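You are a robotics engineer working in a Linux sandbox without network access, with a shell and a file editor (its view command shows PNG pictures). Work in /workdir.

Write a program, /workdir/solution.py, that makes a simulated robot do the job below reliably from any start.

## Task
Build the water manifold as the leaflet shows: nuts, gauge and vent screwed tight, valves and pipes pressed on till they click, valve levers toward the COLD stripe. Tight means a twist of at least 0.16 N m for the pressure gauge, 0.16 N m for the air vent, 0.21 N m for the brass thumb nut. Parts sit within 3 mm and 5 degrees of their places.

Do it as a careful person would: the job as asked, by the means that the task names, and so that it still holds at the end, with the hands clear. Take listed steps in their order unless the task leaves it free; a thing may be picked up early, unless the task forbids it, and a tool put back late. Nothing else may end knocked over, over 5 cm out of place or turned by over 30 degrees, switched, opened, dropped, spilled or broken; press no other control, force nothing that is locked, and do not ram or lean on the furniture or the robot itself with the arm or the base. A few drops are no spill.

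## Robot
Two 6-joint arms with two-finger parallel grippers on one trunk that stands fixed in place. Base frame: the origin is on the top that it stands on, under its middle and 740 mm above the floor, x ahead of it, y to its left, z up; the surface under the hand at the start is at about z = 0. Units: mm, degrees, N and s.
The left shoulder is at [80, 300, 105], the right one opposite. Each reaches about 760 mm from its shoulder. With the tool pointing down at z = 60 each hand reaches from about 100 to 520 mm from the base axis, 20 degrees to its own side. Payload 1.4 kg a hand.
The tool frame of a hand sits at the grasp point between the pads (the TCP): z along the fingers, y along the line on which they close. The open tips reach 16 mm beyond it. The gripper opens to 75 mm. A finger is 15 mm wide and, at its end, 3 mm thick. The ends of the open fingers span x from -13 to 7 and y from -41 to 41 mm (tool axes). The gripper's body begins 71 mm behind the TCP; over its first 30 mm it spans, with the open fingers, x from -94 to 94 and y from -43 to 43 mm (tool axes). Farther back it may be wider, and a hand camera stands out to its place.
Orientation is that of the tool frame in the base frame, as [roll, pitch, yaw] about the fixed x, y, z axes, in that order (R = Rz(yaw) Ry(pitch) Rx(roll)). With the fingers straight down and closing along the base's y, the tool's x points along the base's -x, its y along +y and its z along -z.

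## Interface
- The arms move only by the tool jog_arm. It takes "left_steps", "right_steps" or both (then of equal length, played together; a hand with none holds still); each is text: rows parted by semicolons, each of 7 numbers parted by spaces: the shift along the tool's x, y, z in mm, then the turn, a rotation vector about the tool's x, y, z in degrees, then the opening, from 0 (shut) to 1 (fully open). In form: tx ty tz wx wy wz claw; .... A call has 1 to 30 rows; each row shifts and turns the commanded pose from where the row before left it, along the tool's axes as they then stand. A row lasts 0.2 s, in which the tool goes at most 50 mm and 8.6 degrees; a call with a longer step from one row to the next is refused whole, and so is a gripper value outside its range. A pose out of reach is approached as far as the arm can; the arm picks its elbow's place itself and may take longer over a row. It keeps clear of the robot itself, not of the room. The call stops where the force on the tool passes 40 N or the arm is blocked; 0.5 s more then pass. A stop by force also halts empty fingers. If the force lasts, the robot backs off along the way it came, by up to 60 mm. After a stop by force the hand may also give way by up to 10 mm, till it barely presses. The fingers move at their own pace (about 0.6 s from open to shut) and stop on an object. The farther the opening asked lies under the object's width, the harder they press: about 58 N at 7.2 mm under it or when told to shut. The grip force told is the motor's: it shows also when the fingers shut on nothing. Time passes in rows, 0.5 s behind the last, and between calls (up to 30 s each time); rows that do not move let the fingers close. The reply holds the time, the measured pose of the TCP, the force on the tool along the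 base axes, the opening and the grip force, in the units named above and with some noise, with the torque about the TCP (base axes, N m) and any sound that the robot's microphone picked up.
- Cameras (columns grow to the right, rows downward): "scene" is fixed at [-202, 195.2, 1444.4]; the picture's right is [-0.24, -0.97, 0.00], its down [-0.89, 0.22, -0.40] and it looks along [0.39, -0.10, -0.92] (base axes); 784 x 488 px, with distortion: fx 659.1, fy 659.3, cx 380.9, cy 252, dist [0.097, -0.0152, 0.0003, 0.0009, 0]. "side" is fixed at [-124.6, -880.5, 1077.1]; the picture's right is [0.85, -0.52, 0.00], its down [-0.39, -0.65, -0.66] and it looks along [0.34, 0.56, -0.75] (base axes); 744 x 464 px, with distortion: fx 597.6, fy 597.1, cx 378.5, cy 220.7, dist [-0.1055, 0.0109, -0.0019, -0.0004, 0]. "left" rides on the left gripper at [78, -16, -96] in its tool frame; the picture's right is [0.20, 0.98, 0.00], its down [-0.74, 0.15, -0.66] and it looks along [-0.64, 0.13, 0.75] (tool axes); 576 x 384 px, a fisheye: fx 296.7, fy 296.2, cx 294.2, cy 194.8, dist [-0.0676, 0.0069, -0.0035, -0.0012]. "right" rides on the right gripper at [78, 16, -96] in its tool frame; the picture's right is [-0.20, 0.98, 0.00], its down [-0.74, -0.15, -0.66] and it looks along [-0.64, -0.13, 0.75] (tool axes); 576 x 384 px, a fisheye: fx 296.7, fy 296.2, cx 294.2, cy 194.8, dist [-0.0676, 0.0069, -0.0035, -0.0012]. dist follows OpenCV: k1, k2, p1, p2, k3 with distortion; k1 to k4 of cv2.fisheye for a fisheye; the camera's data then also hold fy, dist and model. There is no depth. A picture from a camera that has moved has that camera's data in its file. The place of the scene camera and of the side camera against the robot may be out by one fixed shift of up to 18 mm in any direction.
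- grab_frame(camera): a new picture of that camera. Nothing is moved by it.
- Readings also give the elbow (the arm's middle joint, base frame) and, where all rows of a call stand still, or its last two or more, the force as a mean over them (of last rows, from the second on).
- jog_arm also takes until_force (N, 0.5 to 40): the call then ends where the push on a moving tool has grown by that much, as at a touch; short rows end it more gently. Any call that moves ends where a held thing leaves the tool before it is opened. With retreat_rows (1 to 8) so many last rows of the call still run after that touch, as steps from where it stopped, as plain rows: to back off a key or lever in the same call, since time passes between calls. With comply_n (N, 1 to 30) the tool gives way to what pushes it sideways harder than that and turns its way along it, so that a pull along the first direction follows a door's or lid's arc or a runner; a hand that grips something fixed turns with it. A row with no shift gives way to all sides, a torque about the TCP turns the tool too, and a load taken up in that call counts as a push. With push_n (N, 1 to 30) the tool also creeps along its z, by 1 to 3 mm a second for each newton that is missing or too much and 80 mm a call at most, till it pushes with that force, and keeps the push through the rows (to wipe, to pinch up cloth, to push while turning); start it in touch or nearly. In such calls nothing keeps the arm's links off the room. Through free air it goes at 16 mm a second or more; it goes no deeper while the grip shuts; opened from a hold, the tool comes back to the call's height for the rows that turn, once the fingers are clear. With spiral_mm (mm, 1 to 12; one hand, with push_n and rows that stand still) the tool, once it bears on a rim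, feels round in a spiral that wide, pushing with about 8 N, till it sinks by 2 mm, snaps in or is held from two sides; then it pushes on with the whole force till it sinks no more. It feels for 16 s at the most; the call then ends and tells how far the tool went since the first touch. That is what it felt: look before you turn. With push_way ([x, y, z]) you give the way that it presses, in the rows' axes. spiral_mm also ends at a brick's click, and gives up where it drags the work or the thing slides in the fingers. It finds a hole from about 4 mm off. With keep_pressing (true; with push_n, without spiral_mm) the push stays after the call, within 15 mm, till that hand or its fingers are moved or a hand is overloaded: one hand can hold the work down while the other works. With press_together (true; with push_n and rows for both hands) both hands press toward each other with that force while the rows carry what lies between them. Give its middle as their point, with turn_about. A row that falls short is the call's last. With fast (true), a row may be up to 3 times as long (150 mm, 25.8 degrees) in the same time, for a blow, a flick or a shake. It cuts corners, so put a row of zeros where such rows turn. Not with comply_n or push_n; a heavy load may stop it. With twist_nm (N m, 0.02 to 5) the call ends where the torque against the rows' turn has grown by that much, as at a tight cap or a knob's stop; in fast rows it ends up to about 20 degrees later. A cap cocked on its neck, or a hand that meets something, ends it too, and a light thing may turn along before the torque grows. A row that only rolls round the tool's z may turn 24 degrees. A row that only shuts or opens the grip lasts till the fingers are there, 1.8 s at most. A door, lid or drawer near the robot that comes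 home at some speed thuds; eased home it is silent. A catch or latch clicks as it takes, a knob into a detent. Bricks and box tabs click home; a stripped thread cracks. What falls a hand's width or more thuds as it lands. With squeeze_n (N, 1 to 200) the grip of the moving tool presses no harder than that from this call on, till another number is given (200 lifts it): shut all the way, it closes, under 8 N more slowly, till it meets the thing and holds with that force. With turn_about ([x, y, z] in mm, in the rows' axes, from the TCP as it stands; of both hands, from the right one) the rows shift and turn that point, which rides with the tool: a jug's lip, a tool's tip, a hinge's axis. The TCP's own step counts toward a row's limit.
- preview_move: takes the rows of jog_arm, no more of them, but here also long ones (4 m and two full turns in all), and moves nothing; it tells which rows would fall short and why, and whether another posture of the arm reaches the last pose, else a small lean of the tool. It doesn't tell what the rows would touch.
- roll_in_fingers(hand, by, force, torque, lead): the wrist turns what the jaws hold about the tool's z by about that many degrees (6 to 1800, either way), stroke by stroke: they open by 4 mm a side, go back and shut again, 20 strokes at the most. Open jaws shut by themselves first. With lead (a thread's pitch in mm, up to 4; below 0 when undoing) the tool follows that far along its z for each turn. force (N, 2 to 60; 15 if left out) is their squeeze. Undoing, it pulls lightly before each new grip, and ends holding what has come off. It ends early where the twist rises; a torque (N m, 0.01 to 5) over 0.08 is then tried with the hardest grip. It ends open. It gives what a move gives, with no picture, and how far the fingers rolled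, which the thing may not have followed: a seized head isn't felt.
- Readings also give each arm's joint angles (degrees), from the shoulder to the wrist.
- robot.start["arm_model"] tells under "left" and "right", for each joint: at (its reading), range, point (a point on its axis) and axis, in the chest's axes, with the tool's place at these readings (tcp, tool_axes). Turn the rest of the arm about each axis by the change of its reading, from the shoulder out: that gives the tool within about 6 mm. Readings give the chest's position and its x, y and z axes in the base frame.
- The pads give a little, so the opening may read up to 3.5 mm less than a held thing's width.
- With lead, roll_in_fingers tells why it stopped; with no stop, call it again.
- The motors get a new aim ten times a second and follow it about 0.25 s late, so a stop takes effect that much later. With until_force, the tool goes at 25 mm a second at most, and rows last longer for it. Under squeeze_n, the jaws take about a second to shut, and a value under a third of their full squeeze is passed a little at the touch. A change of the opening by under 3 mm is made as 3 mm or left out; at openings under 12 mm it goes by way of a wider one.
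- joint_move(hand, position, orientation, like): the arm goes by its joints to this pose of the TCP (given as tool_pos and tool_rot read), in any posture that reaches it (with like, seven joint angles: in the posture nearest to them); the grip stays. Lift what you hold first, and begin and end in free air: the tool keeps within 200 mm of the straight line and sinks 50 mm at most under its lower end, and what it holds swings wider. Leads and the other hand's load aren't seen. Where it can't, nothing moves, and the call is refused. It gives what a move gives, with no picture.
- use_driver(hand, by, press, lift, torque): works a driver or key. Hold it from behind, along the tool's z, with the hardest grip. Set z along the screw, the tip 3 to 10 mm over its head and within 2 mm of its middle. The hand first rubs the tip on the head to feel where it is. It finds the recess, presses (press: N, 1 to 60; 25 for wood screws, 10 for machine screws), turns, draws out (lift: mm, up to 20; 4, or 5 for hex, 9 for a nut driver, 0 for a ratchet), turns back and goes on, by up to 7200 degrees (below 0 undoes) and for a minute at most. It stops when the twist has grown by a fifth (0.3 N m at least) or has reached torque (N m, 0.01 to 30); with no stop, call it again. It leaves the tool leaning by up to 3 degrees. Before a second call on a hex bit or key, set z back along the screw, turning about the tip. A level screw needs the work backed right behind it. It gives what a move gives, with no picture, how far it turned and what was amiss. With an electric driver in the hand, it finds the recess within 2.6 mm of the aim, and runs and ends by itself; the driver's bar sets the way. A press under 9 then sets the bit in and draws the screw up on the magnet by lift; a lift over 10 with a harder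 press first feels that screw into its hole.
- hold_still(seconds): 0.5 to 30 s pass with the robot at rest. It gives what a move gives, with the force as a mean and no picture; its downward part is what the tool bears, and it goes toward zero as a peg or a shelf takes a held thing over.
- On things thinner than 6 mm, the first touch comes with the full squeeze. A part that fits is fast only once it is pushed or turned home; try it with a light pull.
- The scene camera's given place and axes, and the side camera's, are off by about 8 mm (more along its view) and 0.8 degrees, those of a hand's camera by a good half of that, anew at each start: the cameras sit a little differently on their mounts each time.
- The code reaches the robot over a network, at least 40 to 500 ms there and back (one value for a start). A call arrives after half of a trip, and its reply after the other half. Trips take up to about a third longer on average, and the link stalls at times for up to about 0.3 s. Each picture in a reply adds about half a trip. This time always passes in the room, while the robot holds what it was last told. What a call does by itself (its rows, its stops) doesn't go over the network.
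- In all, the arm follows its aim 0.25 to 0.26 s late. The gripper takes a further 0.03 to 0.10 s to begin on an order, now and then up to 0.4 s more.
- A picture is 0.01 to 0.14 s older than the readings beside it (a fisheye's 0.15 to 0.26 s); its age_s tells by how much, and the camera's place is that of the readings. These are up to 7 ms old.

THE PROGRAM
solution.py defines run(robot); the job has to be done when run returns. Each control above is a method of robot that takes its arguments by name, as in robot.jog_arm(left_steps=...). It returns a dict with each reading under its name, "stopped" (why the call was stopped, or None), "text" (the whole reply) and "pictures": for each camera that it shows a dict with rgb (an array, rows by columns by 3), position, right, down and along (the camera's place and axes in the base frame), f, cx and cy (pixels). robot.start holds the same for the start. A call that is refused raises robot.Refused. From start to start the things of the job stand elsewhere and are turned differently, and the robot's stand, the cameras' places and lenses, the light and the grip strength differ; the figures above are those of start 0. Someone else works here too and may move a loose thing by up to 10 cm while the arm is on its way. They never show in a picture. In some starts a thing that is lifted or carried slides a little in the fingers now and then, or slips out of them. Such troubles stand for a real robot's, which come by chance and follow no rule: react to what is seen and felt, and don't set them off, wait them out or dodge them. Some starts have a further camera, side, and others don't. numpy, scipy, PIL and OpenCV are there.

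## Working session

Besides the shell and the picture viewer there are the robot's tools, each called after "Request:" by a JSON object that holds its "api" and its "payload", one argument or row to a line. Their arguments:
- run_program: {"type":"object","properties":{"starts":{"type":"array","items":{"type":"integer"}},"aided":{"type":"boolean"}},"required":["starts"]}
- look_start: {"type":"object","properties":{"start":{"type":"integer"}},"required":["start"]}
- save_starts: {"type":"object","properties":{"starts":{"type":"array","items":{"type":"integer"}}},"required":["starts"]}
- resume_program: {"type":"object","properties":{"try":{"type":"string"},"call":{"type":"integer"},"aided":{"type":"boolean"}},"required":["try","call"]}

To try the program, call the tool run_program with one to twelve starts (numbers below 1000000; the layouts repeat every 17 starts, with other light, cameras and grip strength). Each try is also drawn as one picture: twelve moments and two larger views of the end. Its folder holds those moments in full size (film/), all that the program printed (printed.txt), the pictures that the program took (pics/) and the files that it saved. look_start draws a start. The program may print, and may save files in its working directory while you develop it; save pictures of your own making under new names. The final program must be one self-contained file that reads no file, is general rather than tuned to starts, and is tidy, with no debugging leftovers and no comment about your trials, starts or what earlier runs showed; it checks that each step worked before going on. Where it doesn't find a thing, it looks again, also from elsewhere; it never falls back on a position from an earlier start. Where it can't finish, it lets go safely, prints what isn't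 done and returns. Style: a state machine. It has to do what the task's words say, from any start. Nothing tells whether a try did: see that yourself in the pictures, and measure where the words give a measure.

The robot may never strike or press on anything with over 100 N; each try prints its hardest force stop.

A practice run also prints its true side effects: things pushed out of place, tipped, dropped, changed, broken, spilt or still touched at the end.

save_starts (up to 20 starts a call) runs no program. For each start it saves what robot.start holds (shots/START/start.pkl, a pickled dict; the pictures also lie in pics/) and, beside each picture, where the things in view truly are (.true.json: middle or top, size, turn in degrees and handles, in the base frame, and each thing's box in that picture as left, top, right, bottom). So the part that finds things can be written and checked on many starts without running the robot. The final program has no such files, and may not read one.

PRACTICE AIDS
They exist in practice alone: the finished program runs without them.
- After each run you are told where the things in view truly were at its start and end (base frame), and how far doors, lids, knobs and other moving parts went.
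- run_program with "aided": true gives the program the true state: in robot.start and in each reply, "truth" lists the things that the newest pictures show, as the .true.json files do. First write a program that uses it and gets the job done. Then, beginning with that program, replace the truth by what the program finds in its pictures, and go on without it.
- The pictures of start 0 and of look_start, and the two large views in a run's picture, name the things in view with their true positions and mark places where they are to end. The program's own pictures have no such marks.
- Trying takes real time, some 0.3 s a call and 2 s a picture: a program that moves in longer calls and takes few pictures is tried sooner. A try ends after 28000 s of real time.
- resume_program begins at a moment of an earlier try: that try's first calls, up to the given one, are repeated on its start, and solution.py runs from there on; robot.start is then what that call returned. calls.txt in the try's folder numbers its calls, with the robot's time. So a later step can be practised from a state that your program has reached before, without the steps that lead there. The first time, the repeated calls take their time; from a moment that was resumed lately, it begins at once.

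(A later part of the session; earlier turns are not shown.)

```bash
cd /workdir && cat src/06_hand.py
```

```text
# ------------------------------------------------------------------------------------- hands

FULL_OPENING, FULL_SQUEEZE = 75, 200
FRICTION_LEAD = np.array([0.25, 0.49, 0.52, 0.38, 0.36, 0.39])
DOWNWARD = np.array([1.0, 1.0, 1.0, -1.0, 1.0, 1.0])
STIFFNESS = np.radians([80.0, 80.0, 80.0, 10.0, 10.0, 10.0])
RUN_UP = np.array([6.0, 4.0, 2.7, 1.3, 0.5, 0.0])


class Setback(Exception):
    """A step did not come off; the state machine looks again and starts that part anew."""


class Astray(Setback):
    """The plate is not where it was."""


class Hand:
    """One arm with its gripper and camera."""

    def __init__(self, robot, name):
        self.robot, self.name, self.side = robot, name, SIDE[name]
        self.arm, self.opening, self.slack = Arm(self.side), FULL_OPENING, 0.0
        self.reply, self.rested, self.clicks, self.calibrated = robot.start, True, 0, False
        self.aim = self.read_pose()
        self.q = inverse(self.side, self.aim)
        self.carry(0.0, np.zeros(3))
        picture = robot.start["pictures"][name]
        self.mount, self.tone = inv(self.aim) @ given_pose(picture), wood_tone([picture["rgb"]])
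        self.lens = View(picture, self.mount, self.tone)
        self.blind = self.lens.mask([(gripper_solids(FULL_OPENING), np.eye(4))], 6).astype(np.uint8)

    def reading(self, what):
        return self.reply[f"{self.name}_{what}"]

    def read_pose(self):
        T = shift(*self.reading("tool_pos"))
        T[:3, :3] = Rotation.from_euler("xyz", self.reading("tool_rot"), degrees=True).as_matrix()
        return T

    @property
    def tool(self):
        return self.arm.tool(self.q, self.slack)

    @property
    def width(self):
        return float(self.reading("grip_width"))

    def carry(self, weight, centre):
        """Allows from now on for a weight that hangs at a point of the tool."""
        self.weight, self.centre, self.droop, self.strain = weight, centre, np.zeros(6), np.zeros(6)

    def strain_for(self, q, force, point):
        """How far the soft joints' aims must lie beyond them to exert a force at a point of the tool."""
        return jacobian(self.side, q + self.arm.zeros, point)[:, :3] @ force / STIFFNESS

    def allowance(self, q):
        return self.droop + self.strain_for(q, UP * self.weight, self.centre)

    def note(self, reply):
        self.reply = reply
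        q = inverse(self.side, self.read_pose())
        moved, self.q = q - self.q, q
        self.slack = float(np.clip(self.slack - moved[0] / Arm.PLAY[0], -1, 1))
        heard = reply["text"].partition("heard:")[2].partition("\n")[0]
        self.clicks += "snap" in heard or "click" in heard

    def rows(self, poses):
        """The text that takes the commanded pose through these read poses."""
        lines = []
        for T in poses:
            step = np.r_[untwist(inv(self.aim) @ T), self.opening / FULL_OPENING]
            lines.append(" ".join(f"{value:.4f}" for value in step))
            self.aim = T
        return "; ".join(lines)

    def play(self, poses, rest=False, **options):
        """Runs through read poses, and tells why that stopped early, if it did."""
        poses, self.rested = [*poses, *[poses[-1]] * 2 * rest], False
        for first in range(0, len(poses), 30):
            before = self.aim
            try:
                steps = {f"{self.name}_steps": self.rows(poses[first:first + 30])}
                self.note(self.robot.jog_arm(**steps, **options))
            except self.robot.Refused as refusal:
                self.aim = before
                raise Setback(f"a move of the {self.name} arm was refused") from refusal
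            if self.reply["stopped"]:
                self.aim, self.strain = self.read_pose(), np.zeros(6)
                return self.reply["stopped"]
        self.rested = rest
        return None

    def set_opening(self, opening):
        self.opening = opening
        self.play([self.aim], squeeze_n=FULL_SQUEEZE)

    def paced(self, q, speeds):
        """Read poses along a close-set joint path, one a row, at speeds in mm a row."""
        T = forward(self.side, q)
        step = inv(T[:-1]) @ T[1:]
        turns = np.degrees(Rotation.from_matrix(step[:, :3, :3]).magnitude())
        along = np.r_[0, np.cumsum(np.maximum(norm(step[:, :3, 3]), 4.6 * turns) + 1e-6)]
        limits = np.broadcast_to(speeds, len(q)).astype(float)
        limits[[0, -1]] = 10.0
        speeds = np.sqrt((limits ** 2 + 36 * np.abs(along[:, None] - along)).min(1))
        rows = np.r_[0, np.cumsum(np.diff(along) / speeds[1:])]
        marks = np.linspace(0, rows[-1], int(rows[-1]) + 2)[1:]
        return list(forward(self.side, np.stack([np.interp(marks, rows, joint) for joint in q.T], 1)))

    def follow(self, waypoints, roomy):
        """Moves along a joint path, fast where the given test finds room and slowly elsewhere."""
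        way = np.sign(waypoints[-1] - next(
            (q for q in waypoints[::-1] if travel_cost(q, waypoints[-1]) > 1), waypoints[-1]))
        q = close_set([inverse(self.side, self.aim), *waypoints[1:-1],
                       waypoints[-1] + way * FRICTION_LEAD + self.allowance(waypoints[-1])])
        self.strain = np.zeros(6)
        stopped = self.play(self.paced(q, np.where(roomy(q), 80.0, 24.0)), rest=True, fast=True)
        if stopped or travel_cost(self.q, waypoints[-1]) > 45:
            raise Setback(f"the {self.name} arm did not get there: {stopped or 'it fell short'}")

    def joints_for(self, goal, slack):
        wanted = self.arm.exact(goal, slack)
        if margin(wanted) < 0:
            raise Setback(f"the {self.name} arm does not reach")
        return wanted

    def steer(self, aims, **options):
        """Runs through joint aims, one a row, with rows put in between where they lie too far apart."""
        aims = np.clip(aims, LIMITS[:, 0] + 0.3, LIMITS[:, 1] - 0.3)
        rows, before = [], inverse(self.side, self.aim)
        for q in aims:
            distance, angle = gap(forward(self.side, before), forward(self.side, q))
            count = int(max(distance / 42, angle / 8.2) / (2.5 if options.get("fast") else 1)) + 1
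            rows += list(np.linspace(before, q, count + 1)[1:])
            before = q
        return self.play(list(forward(self.side, np.array(rows))), **options)

    def glide(self, goal, mm=8.0, **options):
        """Takes the tool straight to a world pose, so many mm a row, and tells why it stopped early."""
        wanted = self.joints_for(goal, self.slack)
        change, held = wanted - self.q, inverse(self.side, self.aim) - self.strain
        lead, still = np.sign(change) * FRICTION_LEAD + self.allowance(wanted), self.q + self.allowance(wanted)
        moving, self.strain = np.abs(change) > 0.25, np.zeros(6)
        held = np.clip(held, still - FRICTION_LEAD, still + FRICTION_LEAD)
        start, end = (forward(self.side, np.where(moving, q + lead, held)) for q in (self.q, wanted))
        move = untwist(inv(start) @ end)
        count = int(max(norm(move[:3]) / mm, norm(move[3:]) / 4)) + 1
        poses = np.array([start @ twist(move * k / count) for k in range(1, count + 1)])
        return self.steer(inverse(self.side, poses), **options)

    def exert(self, forces, point, **options):
        """Bears on what the tool touches with these forces, one a row, without turning."""
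        base = inverse(self.side, self.aim) - self.strain
        strains = np.array([self.strain_for(self.q, force, point) for force in forces])
        self.strain = strains[-1]
        return self.steer(base + strains, **options)

    def relax(self):
        """Lets the joints' aims come to where the joints are, so that nothing springs on opening."""
        self.strain = np.zeros(6)
        self.steer(np.linspace(inverse(self.side, self.aim), self.q, 3)[1:])

    def sweep(self, tools, push=0.0, **options):
        """Lets the fingers come to their opening, then runs through world poses, pushing down."""
        q = np.array([self.joints_for(T, 0.0) for T in tools])
        aims = q + np.sign(np.gradient(q, axis=0)) * FRICTION_LEAD + self.droop
        aims += [self.strain_for(posture, -UP * push, np.zeros(3)) for posture in q]
        self.strain = np.zeros(6)
        return self.steer([inverse(self.side, self.aim), *aims[1:], q[-1] + self.droop], **options)

    def wring(self, centre, torque):
        """Bears clockwise on a held thing that turns about the vertical through a point.

        Tells by what angle it gave way, and how much of the torque the joints still exert.
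        """
        before = self.tool
        ahead = np.subtract(*self.arm.solve(np.array([turned_about(centre, -UP) @ before, before])))
        slack = np.sign(ahead) * FRICTION_LEAD + self.droop
        aim = self.q + ahead * torque / (STIFFNESS @ ahead ** 2) + slack
        self.steer([aim])
        return wrap(heading(before[:3, 1]) - heading(self.tool[:3, 1])), STIFFNESS * ahead @ (aim - slack - self.q)

    def settle(self, goal, within=1.2, tries=3):
        """Comes to a pose with a slow run-up of all joints, which friction upsets least."""
        wanted = self.joints_for(goal, -1.0)
        for _ in range(tries):
            path = wanted + self.allowance(wanted) + DOWNWARD * FRICTION_LEAD * (1 - RUN_UP[:, None])
            path = np.clip(path, LIMITS[:, 0] + 0.3, LIMITS[:, 1] - 0.3)
            lead_in = self.paced(close_set([inverse(self.side, self.aim), path[0]]), 30.0)
            if self.play(lead_in + list(forward(self.side, path))):
                raise Setback(f"the {self.name} hand met something")
            miss = self.tool[:3, 3] - goal[:3, 3]
            if norm(miss * [1, 1, 0.4]) < within:
                break
            self.droop = self.droop + np.array([0.3, 0.6, 0.6, 0.6, 0.4, 0.4]) * (wanted - self.q)
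        return miss

    def picture(self):
        if not self.rested:
            self.play([self.aim])
        return self.robot.grab_frame(camera=self.name)["pictures"][self.name]

    def view_of(self, picture, q, slack):
        tool = self.arm.tool(q, slack)
        view = View(picture, tool @ self.mount, self.tone)
        view.cover = [(gripper_solids(round(self.width)), tool), *arm_bodies(self.side, q)[:2]]
        return view

    def coverage(self, q, points):
        """For each of many postures, how well the camera makes out parts at these points."""
        cameras = self.arm.frames(q)[-1] @ self.mount
        uv = self.lens.pixel(apply(inv(cameras), points))
        shows = self.lens.inside(uv, 20) & (sample(self.blind, uv) == 0)
        return shows * sight_value(cameras[:, None, :3, 3], points)

    def find_mount(self, pictures):
        """Places the camera on the hand by the open fingers, which stand still in its pictures."""
        self.tone = wood_tone([p["rgb"] for p in pictures])
        steady = np.mean([p["rgb"] for p in pictures], 0).astype(np.uint8)
        view = View({**pictures[0], "rgb": steady}, self.mount, self.tone)
        light = np.log(steady[..., 1] + 4.0)
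        dark = sigmoid((np.percentile(light[200:300, 120:460], 30) + 0.3 - light) / 0.08)
        view.set_colours(np.eye(7)[WOOD] * (1 - dark[..., None]) + np.eye(7)[BLACK] * dark[..., None])
        fingers = fit(view, gripper_solids(FULL_OPENING), np.eye(4), belief(np.eye(4), 4, 0.5),
                      reaches=(20, 12, 8, 5, 3, 2, 2))
        if fingers.score > 0.6:
            self.mount = inv(fingers.pose) @ self.mount
        return fingers.score > 0.6


class Calibration:
    """A Kalman filter over the errors of both arms and the plate's place, fed with plate views."""

    def __init__(self, hands, plate):
        self.hands = hands
        self.state = np.r_[Arm.USUAL, Arm.USUAL, plate[:2, 3], heading(plate[:3, 0])]
        self.covariance = np.diag(np.r_[Arm.SPREAD, Arm.SPREAD, 50, 50, 10] ** 2)

    @staticmethod
    def plate_of(state):
        return shift(*state[24:26]) @ turn("z", state[26])

    @property
    def plate(self):
        return self.plate_of(self.state)

    def loosen(self, mm, degrees, plate=None):
        """Allows for the plate having been moved."""
        self.covariance[24:, 24:] += np.diag([mm, mm, degrees]) ** 2
        if plate is not None:
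            self.state[24:] = np.r_[plate[:2, 3], heading(plate[:3, 0])]

    def update(self, hand, q, slack, view, found):
        first = 12 * self.hands.index(hand)
        used = np.r_[first:first + 12, 24:27]
        measured = inv(view.pose) @ found.pose

        def miss(state):
            camera = Arm(hand.side, state[first:first + 12]).tool(q, slack) @ hand.mount
            return untwist(inv(self.plate_of(state)) @ camera @ measured)

        lever = np.eye(6)
        lever[:3, 3:] = np.radians(np.cross(inv(measured)[:3, 3], np.eye(3)).T)
        noise = (np.linalg.inv(found.information + np.eye(6) * 1e-4)
                 + lever @ np.diag([0.45] * 3 + [0.13] * 3) ** 2 @ lever.T)
        state, steps = self.state, np.eye(27)
        for _ in range(3):
            error, J = miss(state), np.zeros((6, 27))
            J[:, used] = np.stack([(miss(state + 0.01 * steps[k]) - error) * 100 for k in used], 1)
            spread = J @ self.covariance @ J.T + noise
            surprise = error + J @ (self.state - state)
            if surprise @ np.linalg.solve(spread, surprise) > 40:
                self.loosen(3, 1)
                spread = J @ self.covariance @ J.T + noise
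            gain = self.covariance @ J.T @ np.linalg.inv(spread)
            state = self.state - gain @ surprise
        if surprise @ np.linalg.solve(spread, surprise) > 100:
            return False
        self.state, self.covariance = state, self.covariance - gain @ spread @ gain.T
        for k, each in enumerate(self.hands):
            each.arm = Arm(each.side, state[12 * k:12 * k + 12])
        return True


def sight_value(eye, points):
    """How well parts at these points of the table can be made out from a camera's place."""
    distance = norm(points - eye)
    return np.clip((eye[..., 2] / distance - 0.45) / 0.3, 0, 1) * np.clip((620 - distance) / 220, 0, 1)


def viewpoints(arm, target, distance):
    """Postures whose camera sees a point between the fingertips, and how steeply each looks down."""
    yaw, tilt, way = grid(range(-180, 180, 15), (0, 12, 24, 36, 50, 65), range(-90, 91, 30)).T
    outward = heading(np.asarray(target) - shoulder(arm.side))
    T = turn("z", outward + way) @ turn("y", 180 - tilt) @ turn("z", yaw)
    sight = T[:, :3, :3] @ unit([-0.43, 0.1 * arm.side, 0.9])
    T[:, :3, 3] = target - sight * distance - T[:, :3, :3] @ [78, -16 * arm.side, -96]
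    return arm.solve(T), angle_between(sight, -UP)
```

```bash
cd /workdir && cat src/08_bench.py src/09_planning.py
```

```text
# --------------------------------------------------------------------- what is on the table

CHART_STEP = 4
CHART = np.dstack([map_places()[::CHART_STEP, ::CHART_STEP], np.zeros(np.array(MAP_SHAPE) // CHART_STEP)])
OWN_SPACE = (CHART[..., 0] < 440) & (np.abs(CHART[..., 1]) < 390)
SURE = 0.45
LOOK_NOISE = np.diag([0.8, 0.8, 0.8, 0.4, 0.4, 0.4]) ** 2


def merged(*estimates):
    """The pose and the information that several pairs of pose and information come to."""
    base = estimates[0][0]
    total = sum(information for _, information in estimates)
    pull = sum(information @ untwist(inv(base) @ T) for T, information in estimates)
    return base @ twist(np.linalg.solve(total + 1e-3 * np.eye(6), pull)), total


@dataclass(eq=False)
class Part:
    """A loose part, and what the looks since it last moved have told about its pose.

    Where the last look had it sunk into the table, it is the arm that is off by as much.
    """
    kind: Kind
    pose: np.ndarray
    quality: float = 0.0
    hole: tuple = None
    failures: int = 0
    sunk: float = 0.0
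    information: np.ndarray = field(default_factory=lambda: np.zeros((6, 6)))

    @property
    def centre(self):
        return apply(self.pose, self.kind.middle)

    @property
    def body(self):
        return self.kind.solids, self.pose

    def move(self, pose, quality):
        self.pose, self.quality, self.sunk, self.information = pose, quality, 0.0, np.zeros((6, 6))

    def turn_by(self, symmetry):
        """Describes the same place of the part in another of its equal frames."""
        R = np.kron(np.eye(2), symmetry[:3, :3])
        R[:3, 3:] = np.radians(np.cross(symmetry[:3, 3], symmetry[:3, :3].T).T)
        self.pose, self.information = self.pose @ symmetry, R.T @ self.information @ R

    def update(self, sighting):
        kind, pose, told = self.kind, sighting.pose, sighting.fit.information
        estimates = [(pose, told @ np.linalg.inv(np.eye(6) + LOOK_NOISE @ told) + belief(pose, 30, 15))]
        distance, angle = gap(self.pose, pose)
        if distance < 7 and angle < 14:
            estimates.append((self.pose, 0.3 * self.information))
        else:
            self.quality = 0.0
        pose, self.information = merged(*estimates)
        rest, level = kind.resting(pose)
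        if level:
            rest = rest @ max(kind.symmetries, key=lambda S: np.trace(inv(pose) @ rest @ S))
            pose = merged((pose, self.information), (rest, belief(rest, (1e3, 1e3, 1.5), (0.3, 0.3, 1e3))))[0]
        self.sunk = max(0.0, -apply(pose, kind.hull)[:, 2].min())
        self.pose, self.quality = shift(z=self.sunk) @ pose, max(self.quality, sighting.quality)

    def clashes_with(self, other):
        """Whether this part and another one, or a sighting, claim the same room."""
        if CLAMP in (self.kind, other.kind) and NUT in (self.kind, other.kind):
            return False
        mine = apply(self.pose, self.kind.middle + 0.6 * (self.kind.hull - self.kind.middle))
        theirs = apply(other.pose, other.kind.middle + 0.6 * (other.kind.hull - other.kind.middle))
        return norm(mine[:, None] - theirs).min() < 5


@dataclass(frozen=True)
class Joint:
    """How a part goes onto its seat. Heights are those of its foot above the seat.

    Out of line it first touches at the height entry; within the radius play it slips on. Led to the
    height probe, it is felt to be on if it gets below the height caught.
    """
    way: str
    entry: float
    probe: float
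    caught: float
    play: float
    torque: float = 0.0
    turns: float = 0.0


@dataclass(eq=False)
class Step:
    """One part of the leaflet. It is placed once the part is on its seat, and done once it is fast."""
    panel: int
    kind: Kind
    seat: np.ndarray
    joint: Joint
    carrier: "Step" = None
    placed: bool = False
    fast: bool = False
    done: bool = False
    failures: int = 0
    fastenings: int = 0
    turned: float = 0.0

    @property
    def rise(self):
        """How high the part still stands above its seat, by the turns that it has had."""
        return 0.0 if self.fast else 1.3 * max(self.joint.turns - self.turned / 360, 0.0)

    def solids(self):
        return [solid.placed(self.seat) for solid in self.kind.solids]


def leaflet():
    rows, ends = ((RED, BAR_Y), (BLUE, -BAR_Y)), (-SADDLE_X, SADDLE_X)
    bars = {colour: Step(2, BARS[colour], shift(0, y, 13.7), Joint("lay", 27, 11, 19.5, 2.0)) for colour, y in rows}
    clamps = [Step(3, CLAMP, shift(x, 0, 41.8), Joint("lay", 25, 11, 16.5, 1.3)) for x in ends]
    nuts = [Step(4, NUT, shift(x, 0, 53.8), Joint("screw", 13, 4, 8.2, 1.3, 0.21, 5.6)) for x in ends]
    nipple = Joint("screw", 8.5, 1, 6.0, 1.8, 0.16, 3.75)
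    fittings = [Step(5, kind, shift(NIPPLE_X, y, 48), nipple, bars[colour])
                for kind, (colour, y) in zip((VENT, GAUGE), rows)]
    valves = [Step(6 + (colour == BLUE), VALVES[colour], shift(x, y, 48), Joint("press", 19.5, 7, 13.5, 2.5),
                   bars[colour]) for colour, y in rows for x in STUB_XS]
    pipes = [Step(8, PIPES[valve.kind.solids[1].colour], shift(z=35) @ valve.seat, Joint("press", 21, 8, 13.5, 1.5),
                  valve) for valve in valves]
    return [*bars.values(), *clamps, *nuts, *fittings, *valves, *pipes]


class Chart:
    """Where the table has been seen to be bare, where it is blocked, and where a look may be worthwhile."""

    def __init__(self):
        self.seen, self.wood, self.ridges = np.zeros((3, *CHART.shape[:2]))
        self.stood_on = np.zeros(CHART.shape[:2], bool)
        self.interest = 1.0 * in_workspace(CHART)

    def note(self, view, bodies, weight=1.0):
        uv = view.project(CHART)
        shows = view.inside(uv, 8) & (sample(view.mask(bodies + view.cover, 5).astype(np.uint8), uv) == 0)
        trust = weight * shows * (unit(view.eye - CHART)[..., 2] - 0.35).clip(0)
        mm = view.focal[0] / max(view.eye[2], 250)
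        light = np.log(cv2.GaussianBlur(view.rgb[..., 1].astype(np.float32), (0, 0), 1.8 * mm) + 4)
        grooves = cv2.morphologyEx(light, cv2.MORPH_BLACKHAT, square(2 * round(7 * mm) + 1))
        self.seen += trust
        self.wood += trust * (view.colours(uv)[..., WOOD] > 0.5)
        self.ridges += trust * sample(cv2.GaussianBlur(np.minimum(grooves, 0.4), (0, 0), 5.5 * mm), uv)
        self.interest *= 1 - 0.9 * shows * sight_value(view.eye, CHART)

    def mark(self, bodies):
        """Notes that what hides the table here is no wall."""
        self.stood_on |= grown(height_map(bodies), 20)[::CHART_STEP, ::CHART_STEP] > 0

    def bare(self):
        return (self.wood > 0.6 * self.seen) & (self.ridges < 0.07 * self.seen)

    def blocked(self):
        """The leaflet, the walls and any other wide stretch that is not seen to be table."""
        other = (~OWN_SPACE & ~self.stood_on & (self.wood <= 0.6 * self.seen)).astype(np.uint8)
        return cv2.morphologyEx(cv2.morphologyEx(other, cv2.MORPH_CLOSE, square(3)), cv2.MORPH_OPEN, square(7)) > 0

    def walls(self):
        """Heights of what blocks the table. They rise away from the robot, as a leaning leaflet does."""
        blocked = self.blocked()
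        total = np.cumsum(blocked, 0)
        run = total - np.maximum.accumulate(np.where(blocked, 0, total), 0)
        heights = np.where(blocked, 40 + 1.7 * run * CHART_STEP * CELL, 0)
        return np.kron(heights, np.ones((CHART_STEP, CHART_STEP))).astype(np.float32)

    def wonder(self, place, radius):
        """Makes a look round a place worthwhile."""
        self.interest = np.maximum(self.interest, np.exp(-norm(CHART[..., :2] - place[:2]) / radius))


class Bench:
    """The plate with what has been built on it, the rack and the loose parts."""

    def __init__(self):
        self.plate, self.rack, self.loose, self.steps = None, None, [], leaflet()
        self.chart, self.dropped, self.mishaps = Chart(), set(), []

    def assembly(self, without=()):
        """The solids of the plate and of all that is on it, in the plate's frame."""
        return PLATE.solids + [solid for step in self.steps if step.placed and step not in without
                               for solid in step.solids]

    def built(self, without=()):
        return [] if self.plate is None else [(self.assembly(without), self.plate)]

    def bodies(self, without=()):
        rack = [] if self.rack is None else [(RACK_WOOD, self.rack)]
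        return self.built(without) + rack + [part.body for part in self.loose if part not in without]

    def heights(self, without=()):
        """The height map of all but some loose parts or a step."""
        return np.maximum(height_map(self.bodies(without)), self.chart.walls())

    def parts(self, kind):
        return [part for part in self.loose if part.kind is kind]

    def lacking(self, kind, quality=0.0):
        """How many more parts of a kind are needed than have been seen that well."""
        return (sum(step.kind is kind and not step.placed for step in self.steps)
                - sum(part.quality >= quality for part in self.parts(kind)))

    def lose(self, part):
        self.loose.remove(part)
        self.chart.wonder(part.centre, 110)

    def drop(self, kind, place):
        self.dropped.add(kind)
        self.chart.wonder(place, 130)

    def on_plate(self, part):
        return (np.abs(apply(inv(self.plate), part.centre)[:2]) < (185, 95)).all()

    def absorb(self, view, reach):
        """Brings the known parts within reach of a view up to date, adds new ones, and returns both."""
        self.dropped = {kind for kind in self.dropped if self.lacking(kind, SURE) > 0}
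        evidence = Evidence(view)
        if self.dropped or any(self.on_plate(part) and not part.hole for part in self.loose):
            evidence.explain(self.built())
        else:
            evidence.hide(view.mask(self.built(), 3))
        seen, doubted = self.find_rack(evidence, reach), {}
        for part in sorted((part for part in self.loose if not part.hole), key=lambda part: -part.kind.radius):
            if self.on_plate(part):
                evidence.show(view.mask([part.body], 2))
            sighting = Sighting(evidence, part.kind, Fit(part.pose, None))
            if sighting.visible > 0.3 and norm(part.centre - view.eye) < reach + part.kind.radius:
                sighting = examine(evidence, part.kind, part.pose, self.bodies([part]))
                if not sighting.sure:
                    doubted[part] = sighting
                    continue
                part.update(sighting)
                seen.append(part)
            evidence.hide(view.mask([part.body], 3))
        others = self.built() + [part.body for part in seen]
        needed = [step.kind for step in self.steps if not step.placed]
        pipes = [kind for kind in PIPES.values() if kind in self.dropped or kind in (part.kind for part in doubted)]
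        for kinds in (BARS.values(), SMALL_KINDS + pipes):
            for sighting in recognise(evidence, [kind for kind in kinds if kind in needed], others, reach):
                seen += self.admit(sighting, doubted)
        for part, sighting in doubted.items():
            if part in self.loose and part not in seen:
                if sighting.refuted:
                    self.lose(part)
                elif sighting.clear and sighting.quality > 0.6 * part.quality:
                    part.update(sighting)
                    seen.append(part)
        self.chart.note(view, self.bodies())
        self.chart.mark(self.bodies([part for part in self.loose if part.quality < SURE and not part.hole]))
        return [part for part in seen if part in self.loose]

    def admit(self, sighting, doubted):
        """Takes in a newly recognised part, unless one that has been seen better is in its place."""
        rivals = [part for part in self.loose if part.clashes_with(sighting)]
        if any(part.quality > 1.2 * sighting.quality and not (part in doubted and doubted[part].refuted)
               for part in rivals):
            return []
        if any(step.placed and Part(step.kind, self.plate @ step.seat).clashes_with(sighting) for step in self.steps):
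            return []
        part = next((part for part in rivals if part.kind is sighting.kind), Part(sighting.kind, sighting.pose))
        self.loose = [other for other in self.loose if other not in rivals] + [part]
        part.move(sighting.pose, 0.0)
        part.update(sighting)
        return [part]

    def find_rack(self, evidence, reach):
        """Places the rack by the pipes that are still in it, and returns these if they are seen."""
        racked = [part for part in self.loose if part.hole]
        holes = RACK_HOLES if self.rack is None else tuple(sorted(part.hole for part in racked))
        if not holes:
            return []
        kind, view, sighting = rack_kind(holes), evidence.view, None
        others = self.built() + [part.body for part in self.loose if not part.hole]
        if self.rack is not None:
            sighting = Sighting(evidence, kind, Fit(self.rack, None))
            if sighting.visible > 0.4 and norm(self.rack[:3, 3] - view.eye) < reach + 80:
                prior = belief(self.rack, (15, 15, 2), (0.5, 0.5, 2))
                sighting = Sighting(evidence, kind, fit(view, kind.solids, self.rack, prior, others, (10, 6, 3, 2)))
            elif racked[0].quality > 0:
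                evidence.hide(view.mask([part.body for part in racked], 4))
                return []
        if sighting is None or sighting.fit.count == 0 or sighting.share < 0.2:
            if sighting is not None and sighting.fit.count and sighting.refuted and racked[0].quality > 0:
                self.chart.wonder(self.rack[:3, 3], 110)
                for part in racked:
                    part.quality = 0.0
            sighting = next((found for found in recognise(evidence, [kind], others, reach + 80)
                             if found.visible > 0.9), None)
        if sighting is None or not sighting.clear:
            return []
        if self.rack is None:
            racked = [Part(PIPES[hole[0]], sighting.pose, hole=hole) for hole in holes]
            self.loose += racked
        self.rack = shift(z=sighting.pose[2, 3]) @ levelled(sighting.pose)
        for part in racked:
            part.move(self.rack @ shift(*part.hole[1:], 8), max(sighting.quality, SURE))
        evidence.hide(view.mask([part.body for part in racked], 3))
        return racked


# -------------------------------------------------------------------- choosing grips and stops

NEVER = 1e6
WIDE_GAP, NARROW_GAP = 20, 10
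GRIP_SLACK, STOP_COST = 2.0, 16.0
FINGERTIP = np.array([0.5, 0.0, 16.0])


def tilt_of(tools):
    return angle_between(tools[..., :3, 2], -UP)


def top_of(kind, poses):
    return apply(poses, kind.hull)[..., 2].max(-1)


def opening_for(width, room):
    return min(round(width + room), FULL_OPENING)


def lifted(tools, by):
    """Tool poses moved up the way that keeps a part between the fingers."""
    closing = tools[..., :3, 1]
    way = unit(UP - closing * closing[..., 2:]) * np.asarray(by)[..., None]
    return shift(*np.moveaxis(way, -1, 0)) @ tools


def leaned(arm, tools):
    """Tool poses leaned outward a little, where the arm would not reach them otherwise."""
    poses = tools.reshape(-1, 4, 4).copy()
    across = np.cross(UP, unit((poses[:, :3, 3] - shoulder(arm.side)) * [1, 1, 0]))
    short = np.arange(len(poses))
    for _ in range(4):
        short = short[margin(arm.solve(poses[short])) < 3]
        if len(short):
            poses[short, :3, :3] = (Rotation.from_rotvec(-3.5 * across[short], degrees=True).as_matrix()
                                    @ poses[short, :3, :3])
    return poses.reshape(tools.shape)


def hovering(arm, tools, tops):
    """Poses above tool poses in which the fingertips are clear of parts of these heights."""
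    return leaned(arm, lifted(tools, np.clip(tops + 8 - apply(tools, [FINGERTIP])[..., 0, 2], 18, 45)))


def pose_costs(terrain, tools, widths, tops, straight):
    """How awkward it is to open and shut the fingers round parts at many tool poses.

    From there the tool has to rise by the length straight without leaning, and on over the part's top.
    """
    shape, tools, arm = tools.shape[:-2], tools.reshape(-1, 4, 4), terrain.arm
    costs = np.full(len(tools), NEVER)
    index = np.flatnonzero((tools[:, 2, 2] < -0.4) & (np.abs(tools[:, 2, 1]) < 0.86))
    index = index[margin(arm.solve(tools[index])) > 2.5]
    tools, widths, tops = tools[index], *(np.broadcast_to(each, shape).ravel()[index] for each in (widths, tops))
    q = arm.solve(tools)
    room = np.minimum(margin(q), margin(arm.solve(lifted(tools, straight))))
    reached = (room > 2.5) & (margin(arm.solve(hovering(arm, tools, tops))) > 2.5)
    for width in np.unique(widths):
        k = np.flatnonzero(reached & (widths == width))
        k = k[terrain.admits(q[k], opening_for(width, NARROW_GAP), TIGHT)]
        costs[index[k]] = (8 * ~terrain.admits(q[k], opening_for(width, WIDE_GAP), TIGHT)
                           + 4 * ~terrain.admits(q[k], opening_for(width, WIDE_GAP), NEAR)
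                           + 8 * np.exp(-room[k] / 6) + 5 * np.exp((14 - q[k, 2]) / 20)
                           + tilt_of(tools[k]) / 12 + np.interp(np.abs(tools[k, 2, 1]), (0, 0.3, 0.4), (0, 3.6, 40)))
    return costs.reshape(shape)


def widest_opening(terrain, tool, width, rooms=(WIDE_GAP, 15, NARROW_GAP, 7)):
    """As wide an opening round a part as its surroundings allow."""
    q = terrain.arm.solve(tool[None])
    return opening_for(width, next((room for room in rooms if terrain.admits(q, opening_for(width, room), TIGHT)[0]),
                                   rooms[-1]))


def longest_arc(terrain, seat, hold, width, top, straight):
    """The longest clockwise sweep of a hold round the axis of a seat: its first angle and its span."""
    angles = np.arange(0, -720, -5.0)
    tools = seat @ turn("z", angles) @ hold
    free = pose_costs(terrain, tools, width, top, straight) < NEVER
    free[1:] &= np.abs(np.diff(terrain.arm.solve(tools)[:, 5])) < 30
    spans = [5.0 * (np.argmin(np.r_[free[first:], False]) - 1) for first in range(72)]
    return angles[np.argmax(spans)], max(spans)


def stop_places(bench, part, heights):
    """How much bare table there is round each place, and some roomy places near the plate and a part."""
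    free = (heights[::CHART_STEP, ::CHART_STEP] < 1) & bench.chart.bare()
    room = cv2.distanceTransform(np.pad(free, 1).astype(np.uint8), cv2.DIST_L2, 5)[1:-1, 1:-1] * CHART_STEP * CELL
    merit = np.minimum(room, 100) - 0.12 * norm(CHART - bench.plate[:3, 3]) - 0.04 * norm(CHART - part.centre)
    reach = shoulder_range(CHART)
    merit[(room < 40) | (reach < 170) | (reach > 480) | (CHART[..., 0] < 90)] = -np.inf
    places = []
    while len(places) < 26 and merit.max() > -np.inf:
        places.append(CHART[np.unravel_index(merit.argmax(), merit.shape)])
        merit[norm(CHART - places[-1]) < 60] = -np.inf
    return room, places


class Route:
    """The cheapest chain of grips, and of stops on the table between them, from a part to its seat.

    A bold route pays no heed to small parts that lie in the fingers' way.
    """

    def __init__(self, bench, hands, part, step, bold=False):
        self.bench, self.hands, self.part, self.kind, self.step = bench, hands, part, part.kind, step
        self.bold = bold
        self.heights = bench.heights(self.ignored())
        self.terrains = {hand: Terrain(self.heights, hand.arm, 0.0) for hand in hands}
        self.seat = bench.plate @ step.seat
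        self.finish = {hand: self.seat_costs(hand, self.kind.grips, self.kind.widths).min(0)
                       + self.kind.grip_costs / 2 for hand in hands}
        self.onward, self.stops = dict(self.finish), None

    def ignored(self):
        return [other for other in self.bench.loose if other is self.part or self.bold and other.kind in SMALL_KINDS]

    def costs(self, hand, poses, holds, widths, straight=8.0):
        """For each pose of the part, each of its symmetries and each hold: how awkward that hold is there."""
        found = [np.zeros((0, len(self.kind.symmetries), len(holds)))]
        batch = max(1, 12000 // (len(self.kind.symmetries) * len(holds)))
        for some in (poses[first:first + batch] for first in range(0, len(poses), batch)):
            tools = some[:, None, None] @ self.kind.symmetries[:, None] @ holds
            found.append(pose_costs(self.terrains[hand], tools, widths, top_of(self.kind, some)[:, None, None],
                                    straight))
            for failed, tool in self.bench.mishaps:
                if failed is hand:
                    found[-1] += 14 * (np.abs((tools - tool)[..., :3, :]) < (0.25, 0.25, 0.25, 15)).all((-1, -2))
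        return np.concatenate(found)

    def grip_costs(self, hand, poses, straight=8.0):
        return self.costs(hand, poses, self.kind.grips, self.kind.widths, straight) + self.kind.grip_costs / 2

    def seat_costs(self, hand, holds, widths):
        costs = self.costs(hand, self.seat[None], holds, widths, self.step.joint.entry + 6)[0]
        tilts = tilt_of(self.seat @ self.kind.symmetries[:, None] @ holds)
        if self.step.joint.way == "screw":
            return np.max([np.roll(costs, k, 0) for k in range(3)], 0) + 0.6 * tilts
        if self.step.joint.way == "press":
            return costs + (0.25 if self.kind.round else 2.0) * np.maximum(tilts - 15, 0)
        return costs

    def add_stops(self):
        """Works out what it costs to go on from each stop, and from each grip by way of up to three stops."""
        room, places = stop_places(self.bench, self.part, self.heights)
        self.stops = np.zeros((0, 2, 4, 4))
        for stop in self.kind.stops:
            yaws = np.arange(0, 1 if self.kind.round and abs(stop[0][2, 2]) > 0.99 else 360, 30)
            moves = np.array([shift(*place) @ turn("z", yaws) for place in places]).reshape(-1, 1, 4, 4)
            self.stops = np.concatenate([self.stops, moves @ np.array(stop)])
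        under = tuple(index // CHART_STEP for index in cells(apply(self.stops[:, 0], self.kind.hull)[..., :2]))
        self.stops = self.stops[(room[under] > 22).all(1)]
        toppled = np.abs(self.stops[:, 0] - self.stops[:, 1]).max((1, 2)) > 0.01
        puts = {hand: self.grip_costs(hand, self.stops[:, 0]).min(1) for hand in self.hands}
        takes = {hand: puts[hand].copy() for hand in self.hands}
        for hand in self.hands:
            takes[hand][toppled] = self.grip_costs(hand, self.stops[toppled, 1]).min(1) + 10
        for _ in range(3):
            self.stop_values = STOP_COST + np.min([(takes[hand] + self.onward[hand]).min(1) for hand in self.hands], 0)
            self.onward = {hand: np.minimum(self.finish[hand],
                                            (puts[hand] + self.stop_values[:, None]).min(0, initial=NEVER))
                           for hand in self.hands}

    def pick(self, busy):
        """The hand, the symmetry and the grip to take the part with, or None."""
        here = {hand: self.grip_costs(hand, self.part.pose[None], draw_of(self.part))[0] + 2 * (hand is not busy)
                for hand in self.hands}
        if min(costs.min() for costs in here.values()) >= NEVER:
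            return None
        if min((here[hand] + self.onward[hand]).min() for hand in self.hands) > 2 * STOP_COST:
            self.add_stops()
        totals = np.array([here[hand] + self.onward[hand] for hand in self.hands])
        k, symmetry, grip = np.unravel_index(totals.argmin(), totals.shape)
        return (self.hands[k], self.kind.symmetries[symmetry], grip) if totals.min() < NEVER else None

    def put(self, hand, grasp, width, seat_allowed=True):
        """Where to take the held part: a stop, or None for its seat, and the symmetry to do that in."""
        hold, symmetries = (inv(grasp) @ shift(z=-GRIP_SLACK))[None], self.kind.symmetries
        direct = self.seat_costs(hand, hold, width)[:, 0] + (0 if seat_allowed else NEVER)
        if direct.min() > 1.6 * STOP_COST and self.stops is None:
            self.add_stops()
        if self.stops is not None and len(self.stops):
            costs = (self.costs(hand, self.stops[:, 0], hold, width)[..., 0]
                     + np.minimum(self.stop_values, NEVER / 2)[:, None])
            if costs.min() < min(direct.min(), NEVER):
                stop, symmetry = np.unravel_index(costs.argmin(), costs.shape)
                return self.stops[stop], symmetries[symmetry]
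        if direct.min() >= NEVER:
            raise Setback(f"there is no place to put the {self.kind.name}")
        return None, symmetries[direct.argmin()]


def draw_of(part):
    """How far a part has to be drawn straight up before it is free."""
    return 38.0 if part.hole else 8.0
```

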